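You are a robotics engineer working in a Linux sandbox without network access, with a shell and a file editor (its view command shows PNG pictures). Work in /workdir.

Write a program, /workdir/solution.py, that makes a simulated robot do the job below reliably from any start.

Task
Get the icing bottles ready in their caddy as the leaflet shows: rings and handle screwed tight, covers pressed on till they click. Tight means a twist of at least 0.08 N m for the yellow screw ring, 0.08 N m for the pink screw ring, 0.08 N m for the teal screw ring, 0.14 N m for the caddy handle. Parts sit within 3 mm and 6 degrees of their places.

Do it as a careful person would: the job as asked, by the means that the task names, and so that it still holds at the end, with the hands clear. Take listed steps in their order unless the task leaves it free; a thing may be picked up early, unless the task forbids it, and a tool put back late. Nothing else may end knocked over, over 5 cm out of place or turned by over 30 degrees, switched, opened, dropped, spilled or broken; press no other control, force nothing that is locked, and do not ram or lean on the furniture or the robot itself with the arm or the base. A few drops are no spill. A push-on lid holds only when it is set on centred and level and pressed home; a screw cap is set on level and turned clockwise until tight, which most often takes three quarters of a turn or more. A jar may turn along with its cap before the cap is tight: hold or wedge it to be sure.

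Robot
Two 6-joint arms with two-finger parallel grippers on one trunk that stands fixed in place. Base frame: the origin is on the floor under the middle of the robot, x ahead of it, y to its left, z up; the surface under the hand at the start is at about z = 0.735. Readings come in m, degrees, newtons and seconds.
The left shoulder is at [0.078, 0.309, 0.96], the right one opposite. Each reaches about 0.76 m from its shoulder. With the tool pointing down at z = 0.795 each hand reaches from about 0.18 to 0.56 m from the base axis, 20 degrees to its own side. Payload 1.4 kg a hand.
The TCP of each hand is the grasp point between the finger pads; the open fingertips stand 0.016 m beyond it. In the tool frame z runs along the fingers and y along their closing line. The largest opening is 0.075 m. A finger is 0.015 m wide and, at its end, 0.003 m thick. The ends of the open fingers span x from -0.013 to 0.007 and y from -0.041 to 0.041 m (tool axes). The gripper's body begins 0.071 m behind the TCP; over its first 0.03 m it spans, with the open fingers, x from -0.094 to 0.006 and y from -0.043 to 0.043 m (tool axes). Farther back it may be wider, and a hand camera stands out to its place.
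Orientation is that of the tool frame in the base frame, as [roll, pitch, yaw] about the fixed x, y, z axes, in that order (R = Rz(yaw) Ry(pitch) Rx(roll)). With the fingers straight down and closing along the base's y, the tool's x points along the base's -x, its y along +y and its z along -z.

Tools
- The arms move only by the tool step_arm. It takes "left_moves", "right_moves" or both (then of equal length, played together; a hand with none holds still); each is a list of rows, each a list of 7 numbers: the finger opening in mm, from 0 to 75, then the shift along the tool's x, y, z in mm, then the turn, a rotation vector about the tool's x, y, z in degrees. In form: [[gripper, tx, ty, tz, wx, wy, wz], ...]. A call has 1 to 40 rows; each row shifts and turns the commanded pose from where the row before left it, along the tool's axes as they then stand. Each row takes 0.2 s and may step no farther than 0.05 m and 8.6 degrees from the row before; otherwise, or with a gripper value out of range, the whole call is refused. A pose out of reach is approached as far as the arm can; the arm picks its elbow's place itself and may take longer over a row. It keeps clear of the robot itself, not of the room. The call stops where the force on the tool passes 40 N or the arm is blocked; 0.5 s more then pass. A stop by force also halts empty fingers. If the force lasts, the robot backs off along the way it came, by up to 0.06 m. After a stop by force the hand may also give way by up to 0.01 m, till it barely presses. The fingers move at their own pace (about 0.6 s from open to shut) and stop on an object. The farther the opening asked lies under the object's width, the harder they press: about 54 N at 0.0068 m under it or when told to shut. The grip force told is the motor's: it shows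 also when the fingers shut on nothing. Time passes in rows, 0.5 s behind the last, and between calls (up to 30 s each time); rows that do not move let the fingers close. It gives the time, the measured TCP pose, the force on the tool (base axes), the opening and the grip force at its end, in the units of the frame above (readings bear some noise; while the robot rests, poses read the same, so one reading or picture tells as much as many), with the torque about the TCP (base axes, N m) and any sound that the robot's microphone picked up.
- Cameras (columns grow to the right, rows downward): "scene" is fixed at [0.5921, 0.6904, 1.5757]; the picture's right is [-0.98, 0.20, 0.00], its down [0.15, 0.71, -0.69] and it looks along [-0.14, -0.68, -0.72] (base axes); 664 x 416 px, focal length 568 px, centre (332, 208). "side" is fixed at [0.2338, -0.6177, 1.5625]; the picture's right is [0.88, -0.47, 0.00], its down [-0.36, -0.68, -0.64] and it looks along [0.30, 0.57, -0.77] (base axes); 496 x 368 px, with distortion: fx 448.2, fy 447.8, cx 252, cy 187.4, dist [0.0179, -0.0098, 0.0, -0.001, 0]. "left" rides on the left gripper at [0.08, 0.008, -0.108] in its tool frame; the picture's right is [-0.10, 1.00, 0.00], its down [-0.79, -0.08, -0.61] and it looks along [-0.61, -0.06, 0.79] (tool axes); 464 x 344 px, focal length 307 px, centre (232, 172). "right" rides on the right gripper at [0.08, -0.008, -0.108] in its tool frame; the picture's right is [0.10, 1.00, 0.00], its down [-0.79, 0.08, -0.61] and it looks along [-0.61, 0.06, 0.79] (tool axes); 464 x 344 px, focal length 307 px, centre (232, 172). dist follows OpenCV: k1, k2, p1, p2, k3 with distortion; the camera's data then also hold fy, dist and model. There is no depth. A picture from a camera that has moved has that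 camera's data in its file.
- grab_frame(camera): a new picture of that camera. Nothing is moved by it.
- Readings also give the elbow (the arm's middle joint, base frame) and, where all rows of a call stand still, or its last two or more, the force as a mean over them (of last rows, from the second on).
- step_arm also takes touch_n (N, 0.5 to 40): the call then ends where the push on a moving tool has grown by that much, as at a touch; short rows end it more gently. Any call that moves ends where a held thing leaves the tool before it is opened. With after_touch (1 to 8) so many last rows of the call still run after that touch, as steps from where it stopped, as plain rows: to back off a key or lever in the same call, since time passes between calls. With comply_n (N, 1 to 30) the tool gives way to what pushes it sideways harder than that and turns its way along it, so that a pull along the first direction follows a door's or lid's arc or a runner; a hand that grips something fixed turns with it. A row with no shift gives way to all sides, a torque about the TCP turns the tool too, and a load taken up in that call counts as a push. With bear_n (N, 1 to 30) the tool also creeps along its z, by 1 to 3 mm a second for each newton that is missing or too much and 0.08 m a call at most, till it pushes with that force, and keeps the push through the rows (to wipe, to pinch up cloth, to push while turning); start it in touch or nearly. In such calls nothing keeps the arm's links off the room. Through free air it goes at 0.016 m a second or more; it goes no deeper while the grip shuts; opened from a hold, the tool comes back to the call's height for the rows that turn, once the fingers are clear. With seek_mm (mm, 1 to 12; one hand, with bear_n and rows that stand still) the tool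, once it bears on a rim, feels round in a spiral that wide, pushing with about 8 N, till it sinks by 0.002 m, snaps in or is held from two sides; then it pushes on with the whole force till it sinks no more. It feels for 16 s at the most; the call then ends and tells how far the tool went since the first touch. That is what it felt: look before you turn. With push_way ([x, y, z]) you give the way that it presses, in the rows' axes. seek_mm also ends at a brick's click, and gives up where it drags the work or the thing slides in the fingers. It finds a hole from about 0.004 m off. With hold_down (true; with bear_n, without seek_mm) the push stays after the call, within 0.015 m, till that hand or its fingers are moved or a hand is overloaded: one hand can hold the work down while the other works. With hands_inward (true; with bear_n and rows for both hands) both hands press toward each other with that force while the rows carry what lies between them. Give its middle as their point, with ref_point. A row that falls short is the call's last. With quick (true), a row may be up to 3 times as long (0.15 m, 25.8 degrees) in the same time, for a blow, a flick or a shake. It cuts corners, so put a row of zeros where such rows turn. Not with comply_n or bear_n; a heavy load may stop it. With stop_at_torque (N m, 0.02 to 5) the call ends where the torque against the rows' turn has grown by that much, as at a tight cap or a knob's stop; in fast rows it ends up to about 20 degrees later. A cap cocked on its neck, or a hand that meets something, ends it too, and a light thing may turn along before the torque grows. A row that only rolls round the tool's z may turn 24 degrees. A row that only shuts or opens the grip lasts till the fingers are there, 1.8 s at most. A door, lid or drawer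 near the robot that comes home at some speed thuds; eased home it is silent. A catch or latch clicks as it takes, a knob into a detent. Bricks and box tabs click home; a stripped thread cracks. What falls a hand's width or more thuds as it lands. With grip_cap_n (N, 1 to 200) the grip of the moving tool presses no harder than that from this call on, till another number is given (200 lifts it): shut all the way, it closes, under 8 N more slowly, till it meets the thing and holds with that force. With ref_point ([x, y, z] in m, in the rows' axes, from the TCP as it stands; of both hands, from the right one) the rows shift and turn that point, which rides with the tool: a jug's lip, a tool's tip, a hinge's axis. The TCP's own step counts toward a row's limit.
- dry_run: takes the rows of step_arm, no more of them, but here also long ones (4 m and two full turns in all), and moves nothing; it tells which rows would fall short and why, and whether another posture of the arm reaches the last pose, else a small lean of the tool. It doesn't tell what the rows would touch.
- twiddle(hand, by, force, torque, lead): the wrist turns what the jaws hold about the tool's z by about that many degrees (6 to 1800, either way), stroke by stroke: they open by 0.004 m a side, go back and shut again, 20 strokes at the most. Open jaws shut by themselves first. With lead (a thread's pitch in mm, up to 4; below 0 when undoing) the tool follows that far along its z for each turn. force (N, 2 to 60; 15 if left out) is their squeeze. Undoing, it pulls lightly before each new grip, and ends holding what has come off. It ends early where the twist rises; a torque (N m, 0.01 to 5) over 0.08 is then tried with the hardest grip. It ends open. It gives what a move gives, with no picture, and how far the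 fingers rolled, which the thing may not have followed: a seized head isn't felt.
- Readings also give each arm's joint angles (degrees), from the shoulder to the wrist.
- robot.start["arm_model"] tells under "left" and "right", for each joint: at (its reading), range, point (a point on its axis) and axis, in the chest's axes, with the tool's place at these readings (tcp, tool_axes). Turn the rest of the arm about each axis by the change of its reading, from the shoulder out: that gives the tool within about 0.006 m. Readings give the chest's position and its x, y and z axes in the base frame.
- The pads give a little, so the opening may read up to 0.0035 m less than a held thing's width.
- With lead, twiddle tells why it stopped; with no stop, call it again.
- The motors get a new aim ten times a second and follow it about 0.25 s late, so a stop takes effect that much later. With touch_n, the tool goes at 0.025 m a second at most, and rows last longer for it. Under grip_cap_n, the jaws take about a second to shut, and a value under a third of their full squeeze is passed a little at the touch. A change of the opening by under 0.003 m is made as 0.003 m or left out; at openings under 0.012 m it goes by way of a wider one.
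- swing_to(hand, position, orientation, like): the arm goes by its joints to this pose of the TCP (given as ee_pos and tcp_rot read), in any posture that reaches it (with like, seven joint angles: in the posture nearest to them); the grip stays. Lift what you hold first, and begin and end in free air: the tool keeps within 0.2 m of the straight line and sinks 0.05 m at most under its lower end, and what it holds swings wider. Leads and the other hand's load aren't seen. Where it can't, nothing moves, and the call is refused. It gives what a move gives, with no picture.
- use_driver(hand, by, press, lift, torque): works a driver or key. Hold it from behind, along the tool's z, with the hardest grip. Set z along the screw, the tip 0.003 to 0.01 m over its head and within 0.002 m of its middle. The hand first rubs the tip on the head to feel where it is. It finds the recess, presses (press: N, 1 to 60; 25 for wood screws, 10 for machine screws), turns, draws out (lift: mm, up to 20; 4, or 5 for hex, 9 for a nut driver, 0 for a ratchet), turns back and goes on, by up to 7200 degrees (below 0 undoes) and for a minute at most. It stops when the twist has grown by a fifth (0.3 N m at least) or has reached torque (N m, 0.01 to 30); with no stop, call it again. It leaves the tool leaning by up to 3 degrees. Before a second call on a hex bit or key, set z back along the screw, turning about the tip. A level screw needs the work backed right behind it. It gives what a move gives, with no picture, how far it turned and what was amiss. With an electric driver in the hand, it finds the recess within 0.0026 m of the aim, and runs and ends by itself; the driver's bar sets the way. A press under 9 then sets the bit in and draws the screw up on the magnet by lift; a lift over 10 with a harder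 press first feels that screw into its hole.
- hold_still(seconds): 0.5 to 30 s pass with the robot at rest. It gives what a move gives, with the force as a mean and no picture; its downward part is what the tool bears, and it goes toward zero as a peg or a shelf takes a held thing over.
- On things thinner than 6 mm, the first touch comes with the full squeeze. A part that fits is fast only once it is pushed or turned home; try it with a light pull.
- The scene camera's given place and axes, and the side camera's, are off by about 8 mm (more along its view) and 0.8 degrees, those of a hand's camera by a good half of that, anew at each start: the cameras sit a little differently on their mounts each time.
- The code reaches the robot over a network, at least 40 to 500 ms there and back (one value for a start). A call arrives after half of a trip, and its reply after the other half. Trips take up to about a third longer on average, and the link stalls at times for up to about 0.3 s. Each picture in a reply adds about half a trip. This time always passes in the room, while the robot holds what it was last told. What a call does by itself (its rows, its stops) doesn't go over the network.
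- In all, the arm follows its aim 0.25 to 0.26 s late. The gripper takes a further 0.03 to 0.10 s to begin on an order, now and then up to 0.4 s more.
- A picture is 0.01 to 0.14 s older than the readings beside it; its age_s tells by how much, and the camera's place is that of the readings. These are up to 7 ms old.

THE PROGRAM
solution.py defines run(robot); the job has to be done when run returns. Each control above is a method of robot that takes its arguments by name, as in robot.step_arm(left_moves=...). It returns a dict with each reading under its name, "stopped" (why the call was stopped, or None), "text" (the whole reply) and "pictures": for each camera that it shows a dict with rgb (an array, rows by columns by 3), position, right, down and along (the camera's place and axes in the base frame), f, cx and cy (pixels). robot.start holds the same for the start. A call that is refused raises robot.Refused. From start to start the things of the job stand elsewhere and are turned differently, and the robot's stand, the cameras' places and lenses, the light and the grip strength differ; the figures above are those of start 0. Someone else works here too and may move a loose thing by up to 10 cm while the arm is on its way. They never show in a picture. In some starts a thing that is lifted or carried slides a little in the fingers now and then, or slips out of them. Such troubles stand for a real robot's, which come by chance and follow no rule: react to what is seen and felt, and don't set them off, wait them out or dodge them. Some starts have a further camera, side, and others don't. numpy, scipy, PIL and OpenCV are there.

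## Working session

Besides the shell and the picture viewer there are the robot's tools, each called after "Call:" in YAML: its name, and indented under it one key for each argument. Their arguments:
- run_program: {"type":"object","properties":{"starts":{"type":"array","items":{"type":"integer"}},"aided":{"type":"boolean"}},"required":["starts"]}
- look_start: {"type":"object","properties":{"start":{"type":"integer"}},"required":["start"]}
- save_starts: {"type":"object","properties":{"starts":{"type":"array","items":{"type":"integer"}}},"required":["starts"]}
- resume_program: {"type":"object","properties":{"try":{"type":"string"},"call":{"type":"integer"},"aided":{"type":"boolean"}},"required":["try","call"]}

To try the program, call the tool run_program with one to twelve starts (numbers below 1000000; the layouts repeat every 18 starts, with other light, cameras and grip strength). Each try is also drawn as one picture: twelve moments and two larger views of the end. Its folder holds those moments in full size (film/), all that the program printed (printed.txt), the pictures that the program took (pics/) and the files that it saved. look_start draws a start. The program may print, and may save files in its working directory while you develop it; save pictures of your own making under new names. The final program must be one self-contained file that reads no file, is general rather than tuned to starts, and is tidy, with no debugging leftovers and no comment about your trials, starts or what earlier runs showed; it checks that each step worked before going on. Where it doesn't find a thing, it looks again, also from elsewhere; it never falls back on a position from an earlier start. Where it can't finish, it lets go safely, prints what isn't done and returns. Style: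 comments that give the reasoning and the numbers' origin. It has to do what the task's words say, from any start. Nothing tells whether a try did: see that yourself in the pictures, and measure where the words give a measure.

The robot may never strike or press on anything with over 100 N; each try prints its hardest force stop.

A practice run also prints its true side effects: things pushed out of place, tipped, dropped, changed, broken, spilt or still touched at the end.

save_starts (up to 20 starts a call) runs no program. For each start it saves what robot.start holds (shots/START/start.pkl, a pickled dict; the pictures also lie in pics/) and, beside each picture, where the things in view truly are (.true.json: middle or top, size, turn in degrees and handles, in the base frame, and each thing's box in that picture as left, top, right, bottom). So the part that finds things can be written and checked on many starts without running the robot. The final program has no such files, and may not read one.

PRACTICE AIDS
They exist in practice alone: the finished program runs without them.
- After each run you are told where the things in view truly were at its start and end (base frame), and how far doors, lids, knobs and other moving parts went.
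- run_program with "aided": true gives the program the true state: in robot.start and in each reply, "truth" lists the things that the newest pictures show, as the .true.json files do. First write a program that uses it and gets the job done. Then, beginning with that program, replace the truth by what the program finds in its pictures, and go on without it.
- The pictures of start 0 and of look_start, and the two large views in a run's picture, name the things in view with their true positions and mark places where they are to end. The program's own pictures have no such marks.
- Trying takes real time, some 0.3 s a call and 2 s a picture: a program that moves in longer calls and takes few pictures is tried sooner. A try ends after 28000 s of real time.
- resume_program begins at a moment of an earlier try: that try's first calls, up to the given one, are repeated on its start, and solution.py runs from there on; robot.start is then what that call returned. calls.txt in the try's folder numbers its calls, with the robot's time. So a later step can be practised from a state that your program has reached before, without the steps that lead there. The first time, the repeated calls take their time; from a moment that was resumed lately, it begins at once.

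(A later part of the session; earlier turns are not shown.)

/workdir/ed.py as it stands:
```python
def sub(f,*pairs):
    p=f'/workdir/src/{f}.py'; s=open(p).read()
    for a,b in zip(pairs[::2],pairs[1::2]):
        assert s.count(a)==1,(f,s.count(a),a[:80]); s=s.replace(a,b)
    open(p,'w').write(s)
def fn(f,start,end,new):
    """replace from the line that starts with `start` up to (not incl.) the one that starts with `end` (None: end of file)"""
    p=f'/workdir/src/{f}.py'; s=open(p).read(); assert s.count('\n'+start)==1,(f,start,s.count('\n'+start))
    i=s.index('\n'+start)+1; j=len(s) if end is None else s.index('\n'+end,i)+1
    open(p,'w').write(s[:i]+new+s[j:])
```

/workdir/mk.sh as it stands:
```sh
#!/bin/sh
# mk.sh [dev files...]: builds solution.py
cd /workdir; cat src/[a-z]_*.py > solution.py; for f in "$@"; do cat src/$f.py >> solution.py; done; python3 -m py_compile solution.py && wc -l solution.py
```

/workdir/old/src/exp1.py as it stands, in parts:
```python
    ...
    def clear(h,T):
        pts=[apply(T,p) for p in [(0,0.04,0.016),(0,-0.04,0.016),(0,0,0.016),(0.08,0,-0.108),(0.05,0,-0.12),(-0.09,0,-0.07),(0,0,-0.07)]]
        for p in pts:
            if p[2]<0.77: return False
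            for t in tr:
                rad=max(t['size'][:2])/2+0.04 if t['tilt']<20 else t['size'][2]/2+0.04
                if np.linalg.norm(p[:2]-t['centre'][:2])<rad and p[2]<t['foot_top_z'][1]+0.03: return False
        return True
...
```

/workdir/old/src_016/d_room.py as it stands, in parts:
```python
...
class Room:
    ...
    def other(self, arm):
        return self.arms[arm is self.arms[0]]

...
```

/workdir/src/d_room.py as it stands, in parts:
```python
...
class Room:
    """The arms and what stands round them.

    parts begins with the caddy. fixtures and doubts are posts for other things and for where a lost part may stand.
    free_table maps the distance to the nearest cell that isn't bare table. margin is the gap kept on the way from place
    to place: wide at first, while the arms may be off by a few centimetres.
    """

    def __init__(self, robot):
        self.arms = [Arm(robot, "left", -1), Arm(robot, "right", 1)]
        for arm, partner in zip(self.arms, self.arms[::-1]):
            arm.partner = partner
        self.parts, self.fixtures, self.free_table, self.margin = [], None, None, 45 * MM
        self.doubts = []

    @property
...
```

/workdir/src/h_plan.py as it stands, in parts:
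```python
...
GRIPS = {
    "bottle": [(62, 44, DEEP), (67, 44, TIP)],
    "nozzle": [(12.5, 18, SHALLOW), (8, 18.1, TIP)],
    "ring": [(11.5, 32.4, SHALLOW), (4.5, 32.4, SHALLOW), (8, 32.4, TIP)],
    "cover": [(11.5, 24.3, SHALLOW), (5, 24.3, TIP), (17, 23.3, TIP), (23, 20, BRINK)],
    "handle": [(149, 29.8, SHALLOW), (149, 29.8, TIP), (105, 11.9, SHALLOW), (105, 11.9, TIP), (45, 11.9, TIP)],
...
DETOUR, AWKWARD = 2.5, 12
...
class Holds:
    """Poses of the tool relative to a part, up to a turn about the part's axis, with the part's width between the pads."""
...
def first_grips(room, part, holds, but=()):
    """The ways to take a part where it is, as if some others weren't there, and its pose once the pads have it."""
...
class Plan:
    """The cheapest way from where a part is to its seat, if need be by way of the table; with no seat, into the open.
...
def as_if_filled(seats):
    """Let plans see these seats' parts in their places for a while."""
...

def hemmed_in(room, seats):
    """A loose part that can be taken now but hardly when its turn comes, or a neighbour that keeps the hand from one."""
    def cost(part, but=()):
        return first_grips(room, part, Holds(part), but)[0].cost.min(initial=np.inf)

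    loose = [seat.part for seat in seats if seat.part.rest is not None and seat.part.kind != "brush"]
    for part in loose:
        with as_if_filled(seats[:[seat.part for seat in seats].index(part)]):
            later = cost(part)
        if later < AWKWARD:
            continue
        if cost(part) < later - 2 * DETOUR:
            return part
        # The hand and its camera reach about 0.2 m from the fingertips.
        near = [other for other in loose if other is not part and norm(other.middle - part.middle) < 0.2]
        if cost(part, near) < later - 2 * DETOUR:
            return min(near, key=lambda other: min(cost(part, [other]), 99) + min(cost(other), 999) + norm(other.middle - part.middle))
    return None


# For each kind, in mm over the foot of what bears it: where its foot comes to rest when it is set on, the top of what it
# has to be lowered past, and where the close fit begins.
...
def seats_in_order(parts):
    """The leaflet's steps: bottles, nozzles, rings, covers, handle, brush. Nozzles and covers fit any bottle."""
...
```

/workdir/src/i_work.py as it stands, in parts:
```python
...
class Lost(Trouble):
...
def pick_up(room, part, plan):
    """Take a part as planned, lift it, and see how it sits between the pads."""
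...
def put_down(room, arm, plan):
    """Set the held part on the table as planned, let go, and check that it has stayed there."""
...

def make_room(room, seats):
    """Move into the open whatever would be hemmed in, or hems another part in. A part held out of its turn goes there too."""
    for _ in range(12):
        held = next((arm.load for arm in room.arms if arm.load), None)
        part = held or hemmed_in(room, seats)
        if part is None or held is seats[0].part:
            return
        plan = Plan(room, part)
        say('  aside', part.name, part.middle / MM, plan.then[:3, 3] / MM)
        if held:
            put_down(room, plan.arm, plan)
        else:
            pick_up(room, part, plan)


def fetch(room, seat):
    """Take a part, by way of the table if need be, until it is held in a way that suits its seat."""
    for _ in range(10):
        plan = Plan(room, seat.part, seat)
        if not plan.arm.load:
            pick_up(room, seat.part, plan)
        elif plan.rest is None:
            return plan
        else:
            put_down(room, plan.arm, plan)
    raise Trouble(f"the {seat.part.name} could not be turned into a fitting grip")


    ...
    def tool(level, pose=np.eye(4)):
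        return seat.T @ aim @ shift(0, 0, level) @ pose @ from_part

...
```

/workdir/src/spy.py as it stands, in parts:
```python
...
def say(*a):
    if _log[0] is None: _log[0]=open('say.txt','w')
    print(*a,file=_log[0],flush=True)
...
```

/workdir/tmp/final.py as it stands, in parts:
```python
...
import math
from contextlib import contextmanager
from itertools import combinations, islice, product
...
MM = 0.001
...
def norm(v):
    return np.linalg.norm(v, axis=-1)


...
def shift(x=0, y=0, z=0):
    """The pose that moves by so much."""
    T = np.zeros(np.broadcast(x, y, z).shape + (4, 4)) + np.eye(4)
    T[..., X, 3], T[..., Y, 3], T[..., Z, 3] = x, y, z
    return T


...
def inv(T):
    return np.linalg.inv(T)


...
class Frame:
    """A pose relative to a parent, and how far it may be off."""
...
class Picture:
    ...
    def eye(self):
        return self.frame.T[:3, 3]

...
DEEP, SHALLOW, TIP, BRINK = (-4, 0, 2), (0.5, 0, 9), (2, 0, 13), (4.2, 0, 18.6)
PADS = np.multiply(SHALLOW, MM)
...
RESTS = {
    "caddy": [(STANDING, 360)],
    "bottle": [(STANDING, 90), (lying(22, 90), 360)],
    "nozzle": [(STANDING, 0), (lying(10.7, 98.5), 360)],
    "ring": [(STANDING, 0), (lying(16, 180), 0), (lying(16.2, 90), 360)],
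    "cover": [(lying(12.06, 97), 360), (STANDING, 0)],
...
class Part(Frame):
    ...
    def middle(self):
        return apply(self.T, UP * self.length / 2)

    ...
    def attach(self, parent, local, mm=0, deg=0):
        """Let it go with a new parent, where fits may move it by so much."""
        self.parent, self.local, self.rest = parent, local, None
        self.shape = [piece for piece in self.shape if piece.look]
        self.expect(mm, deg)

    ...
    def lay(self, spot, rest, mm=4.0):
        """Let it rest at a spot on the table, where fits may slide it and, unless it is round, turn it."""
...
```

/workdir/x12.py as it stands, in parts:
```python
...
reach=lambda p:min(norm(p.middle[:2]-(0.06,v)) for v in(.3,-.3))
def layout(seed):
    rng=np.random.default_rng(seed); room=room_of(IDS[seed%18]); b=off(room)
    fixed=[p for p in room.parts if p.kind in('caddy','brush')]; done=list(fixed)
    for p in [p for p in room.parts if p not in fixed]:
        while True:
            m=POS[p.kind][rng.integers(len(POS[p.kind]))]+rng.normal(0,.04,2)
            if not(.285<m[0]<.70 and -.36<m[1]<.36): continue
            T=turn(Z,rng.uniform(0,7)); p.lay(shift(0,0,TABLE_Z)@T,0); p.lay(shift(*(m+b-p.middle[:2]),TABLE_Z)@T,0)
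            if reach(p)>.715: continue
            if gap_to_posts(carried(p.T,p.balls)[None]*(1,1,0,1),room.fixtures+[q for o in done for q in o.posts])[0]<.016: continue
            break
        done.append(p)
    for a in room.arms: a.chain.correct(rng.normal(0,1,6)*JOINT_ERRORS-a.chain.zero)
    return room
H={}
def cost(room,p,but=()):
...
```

```bash
cd /workdir && cat > x14.py <<'E'
from ed import *
fn('h_plan','def hemmed_in(','# For each kind, in mm over','''def in_the_way(room, seats):
    """The loose parts that can be taken now but hardly when their turn comes, and those that keep the hand from others."""
    def cost(part, but=()):
        return first_grips(room, part, Holds(part), but)[0].cost.min(initial=np.inf)

    parts = [seat.part for seat in seats]
    loose = [part for part in parts if part.rest is not None and part.kind != "brush"]
    for part in loose:
        with as_if_filled(seats[:parts.index(part)]):
            later = cost(part)
        if later < AWKWARD:
            continue
        if cost(part) < later - 2 * DETOUR:
            yield part
        # The hand and its camera reach about 0.2 m from the fingertips.
        near = [other for other in loose if other is not part and norm(other.middle - part.middle) < 0.2]
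        if cost(part, near) < later - 2 * DETOUR:
            yield from sorted(near, key=lambda other: (cost(part, [other]), norm(other.middle - part.middle)))


''')
fn('i_work','def make_room(','def fetch(','''def next_aside(room, seats):
    """The part to move into the open next, with its plan, or None. Two moves of a part are all that can help."""
    for arm in room.arms:
        if arm.load:
            return None if arm.load is seats[0].part else (arm.load, Plan(room, arm.load))
    for part in in_the_way(room, seats):
        if room.moved.count(part) < 2:
            with suppress(Trouble):
                return part, Plan(room, part)
    return None


def make_room(room, seats):
    """Move into the open whatever is in the way. A part that is held out of its turn goes there too."""
    for part, plan in iter(lambda: next_aside(room, seats), None):
        say('  aside', part.name, part.middle / MM, plan.then[:3, 3] / MM)
        if plan.arm.load:
            room.moved.append(part)
            put_down(room, plan.arm, plan)
        else:
            pick_up(room, part, plan)


''')
sub('a_geo','from contextlib import contextmanager','from contextlib import contextmanager, suppress')
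sub('d_room','        self.doubts = []\n','        self.doubts, self.moved = [], []\n',
'''    parts begins with the caddy. fixtures and doubts are posts for other things and for where a lost part may stand.
''','''    parts begins with the caddy; moved lists those that were put aside. fixtures and doubts are posts for other things
    and for where a lost part may stand.
''')
s=open('r3.py').read().replace("    return room\n","    room.moved=[]\n    return room\n"); open('r3.py','w').write(s)
E
python3 x14.py && sed -n '/^class Room/,/def __init__/p' src/d_room.py && ./mk.sh spy go && cat > x15.py <<'E'
from x12 import *
def hold(room,p,P):
    a=P.arm; a.load=p; a.width=P.width; p.attach(Frame(shift(*PADS),Frame(P.tool)),inv(P.tool@shift(*PADS))@P.tool@P.in_hand)
def play(room):
    seats=seats_in_order(room.parts); out=[]
    while seats:
        for p,P in iter(lambda:next_aside(room,seats),None):
            if P.arm.load: room.moved.append(p); P.arm.load=None; p.lay(P.then@inv(RESTS[p.kind][P.rest][0]),P.rest); out.append('->%s r%d'%((p.middle[:2]/MM).round(),P.rest))
            else: out.append('%d:%s%s c%.0f'%(14-len(seats),p.kind,(p.middle[:2]/MM).round(),P.cost)); hold(room,p,P)
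        t=seats.pop(0); c=cost(room,t.part)
        if c>12: out.append('%s %s'%(t.part.kind,'FAIL' if np.isinf(c) else 'c%.0f'%c))
        t.part.attach(t,np.eye(4))
    return ' '.join(out)
if __name__=='__main__':
    for seed in sys.argv[1:]:
        t=time.time(); print(seed,play(layout(int(seed))),'(%.0fs)'%(time.time()-t),flush=True)
E
np="import numpy"; timeout 570 python3 x15.py 9 38 101 113 139 164 178 218 250 396 416 430 > tmp/x8a.txt 2>&1 & timeout 570 python3 x15.py 520 527 878 656 848 808 1 2 70 76 308 > tmp/x8b.txt 2>&1; wait; cat tmp/x8a.txt tmp/x8b.txt
```

```text
class Room:
    """The arms and what stands round them.

    parts begins with the caddy; moved lists those that were put aside. fixtures and doubts are posts for other things
    and for where a lost part may stand.
    free_table maps the distance to the nearest cell that isn't bare table. margin is the gap kept on the way from place
    to place: wide at first, while the arms may be off by a few centimetres.
    """

    def __init__(self, robot):
2538 solution.py
9 0:bottle[662.0  92.0] c6 ->[ 330.0 -120.0] r0 (8s)
38 0:bottle[731.0 130.0] c14 ->[ 360.0 -180.0] r0 ring FAIL (17s)
101 0:handle[700.0  37.0] c9 ->[288.0 246.0] r0 (9s)
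113 0:nozzle[671.0  92.0] c7 ->[420.0 -90.0] r0 (8s)
139 0:handle[672.0 210.0] c7 ->[ 348.0 -114.0] r0 (15s)
164 0:bottle[721.0 116.0] c14 ->[360.0 150.0] r0 (6s)
178 0:cover[706.0  25.0] c24 ->[ 363.0 -153.0] r0 (29s)
218 0:ring[666.0  76.0] c7 ->[ 330.0 -150.0] r0 (18s)
250 0:nozzle[700.0 111.0] c8 ->[330.0 -60.0] r0 (8s)
396 0:bottle[533.0 248.0] c3 ->[330.0 210.0] r0 (8s)
416 0:cover[678.0  28.0] c20 ->[ 329.0 -116.0] r0 (26s)
430 0:nozzle[ 707.0 -226.0] c6 ->[ 420.0 -330.0] r0 (11s)
520 0:bottle[598.0 278.0] c4 ->[360.0 -60.0] r0 (8s)
527 0:cover[681.0  82.0] c11 ->[ 299.0 -206.0] r0 (29s)
878 0:bottle[532.0 359.0] c3 ->[300.0 120.0] r0 (7s)
656 0:ring[651.0  90.0] c6 ->[ 390.0 -150.0] r0 (18s)
848 0:nozzle[664.0  45.0] c9 ->[390.0 180.0] r0 (8s)
808 0:ring[660.0  46.0] c11 ->[360.0 150.0] r0 (23s)
1  (5s)
2  (5s)
70 ring FAIL (14s)
76 nozzle FAIL cover FAIL (23s)
308 nozzle FAIL (10s)
```

```bash
cd /workdir && python3 - <<'E'
from ed import *
fn('d_room','    parts begins with the caddy;','    """','''    parts begins with the caddy; moved lists those that were put aside. fixtures and doubts are posts for other things
    and for where a lost part may stand. free_table maps the distance to the nearest cell that isn't bare table. margin
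    is the gap kept on the way from place to place: wide at first, while the arms may be off by a few centimetres.
''')
E
cat > x16.py <<'E'
from x12 import *
seeds=[int(l.split()[0]) for l in open('tmp/bad_seeds.txt')]
base={k:list(v) for k,v in GRIPS.items()}
V={'base':{}, 'brink':{'ring':[(12,32.4,BRINK)],'nozzle':[(12,18.1,BRINK)],'handle':[(149,29.8,BRINK),(12,15.9,TIP)],'bottle':[(70,44,BRINK)]},
   'high':{'ring':[(14,32.4,BRINK)],'nozzle':[(20,14.5,BRINK)],'handle':[(12,15.9,BRINK)],'bottle':[(88,23.8,TIP)]}}
for seed in seeds[int(sys.argv[1])::2]:
    room=layout(seed)
    for p in room.parts[1:]:
        if reach(p)<.6: continue
        loose=[o for o in room.parts[1:]]; res=[]
        for tag,more in V.items():
            for k in base: GRIPS[k]=base[k]+more.get(k,[])
            H.clear(); res.append(cost(room,p,loose))
            if res[0]<np.inf: break
        if res[0]==np.inf: print(seed,p.kind,'%.0f'%(reach(p)/MM),np.round(res),'gap to caddy %.0f'%((norm((p.middle-room.parts[0].middle)[:2])-.094)/MM),flush=True)
E
./mk.sh spy go; timeout 570 python3 x16.py 0 > tmp/x8a.txt 2>&1 & timeout 570 python3 x16.py 1 > tmp/x8b.txt 2>&1; wait; cat tmp/x8a.txt tmp/x8b.txt | sort -k2,3
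```

```text
2537 solution.py
722 bottle 676 [ inf 10.0  inf] gap to caddy 197
448 bottle 693 [inf inf inf] gap to caddy 113
560 bottle 712 [ inf 10.0  inf] gap to caddy 112
454 cover 698 [inf inf inf] gap to caddy 33
76 cover 707 [inf inf inf] gap to caddy 61
488 cover 709 [inf inf inf] gap to caddy 82
826 cover 714 [inf inf inf] gap to caddy 90
232 handle 714 [ inf 10.0  inf] gap to caddy 108
308 nozzle 678 [inf 9.0 8.0] gap to caddy 48
398 nozzle 683 [ inf 10.0  9.0] gap to caddy 55
312 nozzle 685 [inf 9.0 8.0] gap to caddy 158
447 nozzle 693 [inf 9.0 8.0] gap to caddy 126
902 nozzle 700 [inf 8.0 8.0] gap to caddy 177
304 nozzle 701 [inf 9.0 8.0] gap to caddy 94
76 nozzle 704 [ inf 10.0  8.0] gap to caddy 179
992 nozzle 706 [ inf  inf 11.0] gap to caddy 80
256 nozzle 707 [inf 9.0 8.0] gap to caddy 227
400 nozzle 707 [ inf 11.0 10.0] gap to caddy 66
886 nozzle 707 [ inf 11.0  9.0] gap to caddy 39
472 nozzle 708 [inf 9.0 8.0] gap to caddy 192
760 nozzle 708 [ inf  inf 11.0] gap to caddy 28
736 nozzle 709 [inf 9.0 8.0] gap to caddy 128
436 nozzle 710 [ inf 10.0  8.0] gap to caddy 186
718 nozzle 710 [inf 9.0 8.0] gap to caddy 171
886 nozzle 710 [inf 9.0 8.0] gap to caddy 227
976 nozzle 712 [inf 9.0 8.0] gap to caddy 123
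580 nozzle 714 [ inf 11.0 10.0] gap to caddy 235
94 nozzle 714 [ inf 10.0  8.0] gap to caddy 161
376 ring 658 [inf 8.0 8.0] gap to caddy 42
603 ring 686 [inf 9.0 9.0] gap to caddy 115
704 ring 694 [inf 9.0 9.0] gap to caddy 87
470 ring 697 [ inf 10.0  9.0] gap to caddy 66
70 ring 702 [inf 9.0 9.0] gap to caddy 89
916 ring 702 [ inf 10.0 10.0] gap to caddy 88
574 ring 703 [ inf 10.0  9.0] gap to caddy 98
146 ring 705 [inf 9.0 9.0] gap to caddy 103
418 ring 705 [inf 8.0 8.0] gap to caddy 102
886 ring 705 [inf 9.0 9.0] gap to caddy 82
958 ring 707 [inf 9.0 9.0] gap to caddy 193
742 ring 708 [ inf 10.0  9.0] gap to caddy 116
38 ring 711 [ inf 10.0 10.0] gap to caddy 91
628 ring 712 [inf 9.0 9.0] gap to caddy 92
148 ring 714 [ inf 10.0  9.0] gap to caddy 229
```

```bash
cd /workdir && cat tmp/x8a.txt tmp/x8b.txt | cut -d' ' -f1 | sort -u > tmp/bad_seeds.txt; python3 - <<'E'
s=open('x16.py').read()
i=s.index("V={"); j=s.index("for seed in")
s=s[:i]+'''V={'base':{}, 'a':{'ring':[(13.5,32.4,TIP)],'nozzle':[(14,18,TIP)],'handle':[(12,15.9,TIP)],'bottle':[(72,44,TIP)]},
   'b':{'ring':[(16,32.4,TIP)],'nozzle':[(18,16.5,TIP)],'handle':[(149,29.8,BRINK)],'bottle':[(70,44,BRINK)]},
   'c':{'ring':[(14,32.4,(3,0,15))],'nozzle':[(15,17.5,(3,0,15))],'handle':[(149,29.8,(3,0,15))],'bottle':[(70,44,(3,0,15))]}}
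'''+s[j:]
open('x16.py','w').write(s)
E
timeout 570 python3 x16.py 0 > tmp/x8a.txt 2>&1 & timeout 570 python3 x16.py 1 > tmp/x8b.txt 2>&1; wait; cat tmp/x8a.txt tmp/x8b.txt | sort -k2,3 | cut -d'g' -f1-9 | awk '{$1="";print}' | sed 's/gap to caddy//' | paste - - 
```

```text
 bottle 676 [ inf 6.0 10.0 6.0]  197	 bottle 693 [inf inf inf inf]  113
 bottle 712 [ inf inf 10.0 6.0]  112	 cover 698 [inf inf inf inf]  33
 cover 707 [inf inf inf inf]  61	 cover 709 [inf inf inf inf]  82
 cover 714 [inf inf inf inf]  90	 handle 714 [ inf inf 10.0 6.0]  108
 nozzle 678 [inf 7.0 5.0 4.0]  48	 nozzle 683 [inf 8.0 7.0 6.0]  55
 nozzle 685 [inf 7.0 5.0 4.0]  158	 nozzle 693 [inf 7.0 5.0 4.0]  126
 nozzle 700 [inf 5.0 5.0 4.0]  177	 nozzle 701 [inf 7.0 5.0 4.0]  94
 nozzle 704 [inf 8.0 6.0 5.0]  179	 nozzle 706 [inf inf inf inf]  80
 nozzle 707 [inf 7.0 5.0 4.0]  227	 nozzle 707 [inf inf inf inf]  66
 nozzle 707 [inf inf 7.0 6.0]  39	 nozzle 708 [inf 7.0 5.0 4.0]  192
 nozzle 708 [inf inf inf inf]  28	 nozzle 709 [inf 7.0 5.0 4.0]  128
 nozzle 710 [inf 8.0 6.0 5.0]  186	 nozzle 710 [inf 7.0 5.0 5.0]  171
 nozzle 710 [inf 7.0 5.0 4.0]  227	 nozzle 712 [inf 7.0 5.0 4.0]  123
 nozzle 714 [inf inf inf inf]  235	 nozzle 714 [inf 7.0 6.0 5.0]  161
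 ring 658 [inf 6.0 5.0 4.0]  42	 ring 686 [inf inf 6.0 5.0]  115
 ring 694 [inf inf 6.0 5.0]  87	 ring 697 [inf inf 7.0 6.0]  66
 ring 702 [inf inf 6.0 5.0]  89	 ring 702 [inf inf inf inf]  88
 ring 703 [inf inf 6.0 5.0]  98	 ring 705 [inf inf 6.0 5.0]  103
 ring 705 [inf inf 6.0 4.0]  102	 ring 705 [inf inf 6.0 5.0]  82
 ring 707 [inf inf 6.0 5.0]  193	 ring 708 [inf inf 7.0 6.0]  116
 ring 711 [inf inf inf 7.0]  91	 ring 712 [inf inf 6.0 5.0]  92
 ring 714 [inf inf 6.0 5.0]  229	
```

```bash
cd /workdir; ls; ls src old; wc -l src/*.py; cat mk.sh; cat final.py
```

```text
__pycache__
a1.py
a2.py
a3.py
a4.py
a5.py
a6.py
a7.py
a8.py
ck.py
crop.py
data
dev.py
ed.py
fake.py
final.py
h1.py
h2.py
h3.py
h4.py
h5.py
h6.py
k1.py
k2.py
k3.py
k4.py
k5.py
mk.sh
mont.py
old
p0.py
p1.py
p2.py
p3.py
p4.py
p5.py
p6.py
p7.py
p8.py
p9.py
pics
plot.py
r1.py
r2.py
r3.py
r4.py
r5.py
r6.py
r7.py
r8.py
replay.py
runs
s1.py
s2.py
s3.py
s4.py
sh.py
shots
solution.py
src
start0
t1.py
tmp
truths.py
u1.py
u10.py
u11.py
u12.py
u13.py
u2.py
u3.py
u4.py
u5.py
u6.py
u7.py
u8.py
u9.py
v1.py
v2.py
v3.py
v4.py
v5.py
v6.py
v7.py
v8.py
v9.py
w1.py
w2.py
w3.py
w4.py
w5.py
w6.py
w7.py
w8.py
x1.py
x10.py
x11.py
x12.py
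x13.py
x14.py
x15.py
x16.py
x2.py
x3.py
x4.py
x5.py
x6.py
x7.py
x8.py
x9.py
zoom.py
old:
c1.py
c2.py
dev.py
f1.py
f2.py
g1.py
g10.py
g11.py
g2.py
g3.py
g4.py
g5.py
g5base.py
g6.py
g7.py
g8.py
g9.py
h1.py
h2.py
k1.py
kin0.py
s1.py
s2.py
src
src2
src_012
src_015
src_016
src_018
src_019
src_019b
src_019c
src_020
src_020b
t_kin.py
v1.py
x1.py
x2.py

src:
a_geo.py
b_vis.py
c_arm.py
d_room.py
e_parts.py
exp3.py
exp4.py
exp5.py
exp6.py
exp7.py
exp8.py
f_find.py
g_survey.py
go.py
h_plan.py
i_work.py
j_job.py
spy.py
   175 src/a_geo.py
   390 src/b_vis.py
   310 src/c_arm.py
   192 src/d_room.py
   129 src/e_parts.py
    85 src/exp3.py
    18 src/exp4.py
    10 src/exp5.py
    38 src/exp6.py
    59 src/exp7.py
    69 src/exp8.py
   104 src/f_find.py
   231 src/g_survey.py
    11 src/go.py
   306 src/h_plan.py
   486 src/i_work.py
   138 src/j_job.py
    65 src/spy.py
  2816 total
#!/bin/sh
# mk.sh [dev files...]: builds solution.py
cd /workdir; cat src/[a-z]_*.py > solution.py; for f in "$@"; do cat src/$f.py >> solution.py; done; python3 -m py_compile solution.py && wc -l solution.py
import re,glob,ast,sys
src=''.join(open(f).read().rstrip('\n')+'\n\n\n' for f in sorted(glob.glob('/workdir/src/[a-z]_*.py'))).rstrip('\n')+'\n'
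out=''.join(l for l in src.splitlines(True) if not re.search(r'\bsay(_fit|_step)?\(',l))
open(sys.argv[1],'w').write(out)
t=ast.parse(out)
used={n.id for n in ast.walk(t) if isinstance(n,ast.Name) and isinstance(n.ctx,ast.Load)}|{n.attr for n in ast.walk(t) if isinstance(n,ast.Attribute) and isinstance(n.ctx,ast.Load)}
defs={n.name for n in ast.walk(t) if isinstance(n,(ast.FunctionDef,ast.ClassDef))}|{n.id for n in ast.walk(t) if isinstance(n,ast.Name) and isinstance(n.ctx,ast.Store)}|{n.attr for n in ast.walk(t) if isinstance(n,ast.Attribute) and isinstance(n.ctx,ast.Store)}|{a.asname or a.name for n in ast.walk(t) if isinstance(n,(ast.Import,ast.ImportFrom)) for a in n.names}
import builtins
args={a.arg for n in ast.walk(t) if isinstance(n,ast.arguments) for a in n.args+n.kwonlyargs+[x for x in(n.vararg,n.kwarg) if x]}|{n.name for n in ast.walk(t) if isinstance(n,ast.ExceptHandler)}
print('unused',sorted(defs-used)); print('undefined',sorted({n.id for n in ast.walk(t) if isinstance(n,ast.Name)}-defs-args-set(dir(builtins))))
for f in ast.walk(t):
    if isinstance(f,ast.FunctionDef):
        L={n.id for n in ast.walk(f) if isinstance(n,ast.Name) and isinstance(n.ctx,ast.Load)}
        u=({n.id for n in ast.walk(f) if isinstance(n,ast.Name) and isinstance(n.ctx,ast.Store)}|{a.arg for a in f.args.args})-L-{'_','self'}
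        if u: print(f.name,u)
print(len(out.splitlines()),'lines; longest',sorted((len(l),i+1) for i,l in enumerate(out.splitlines()))[-12:])
```

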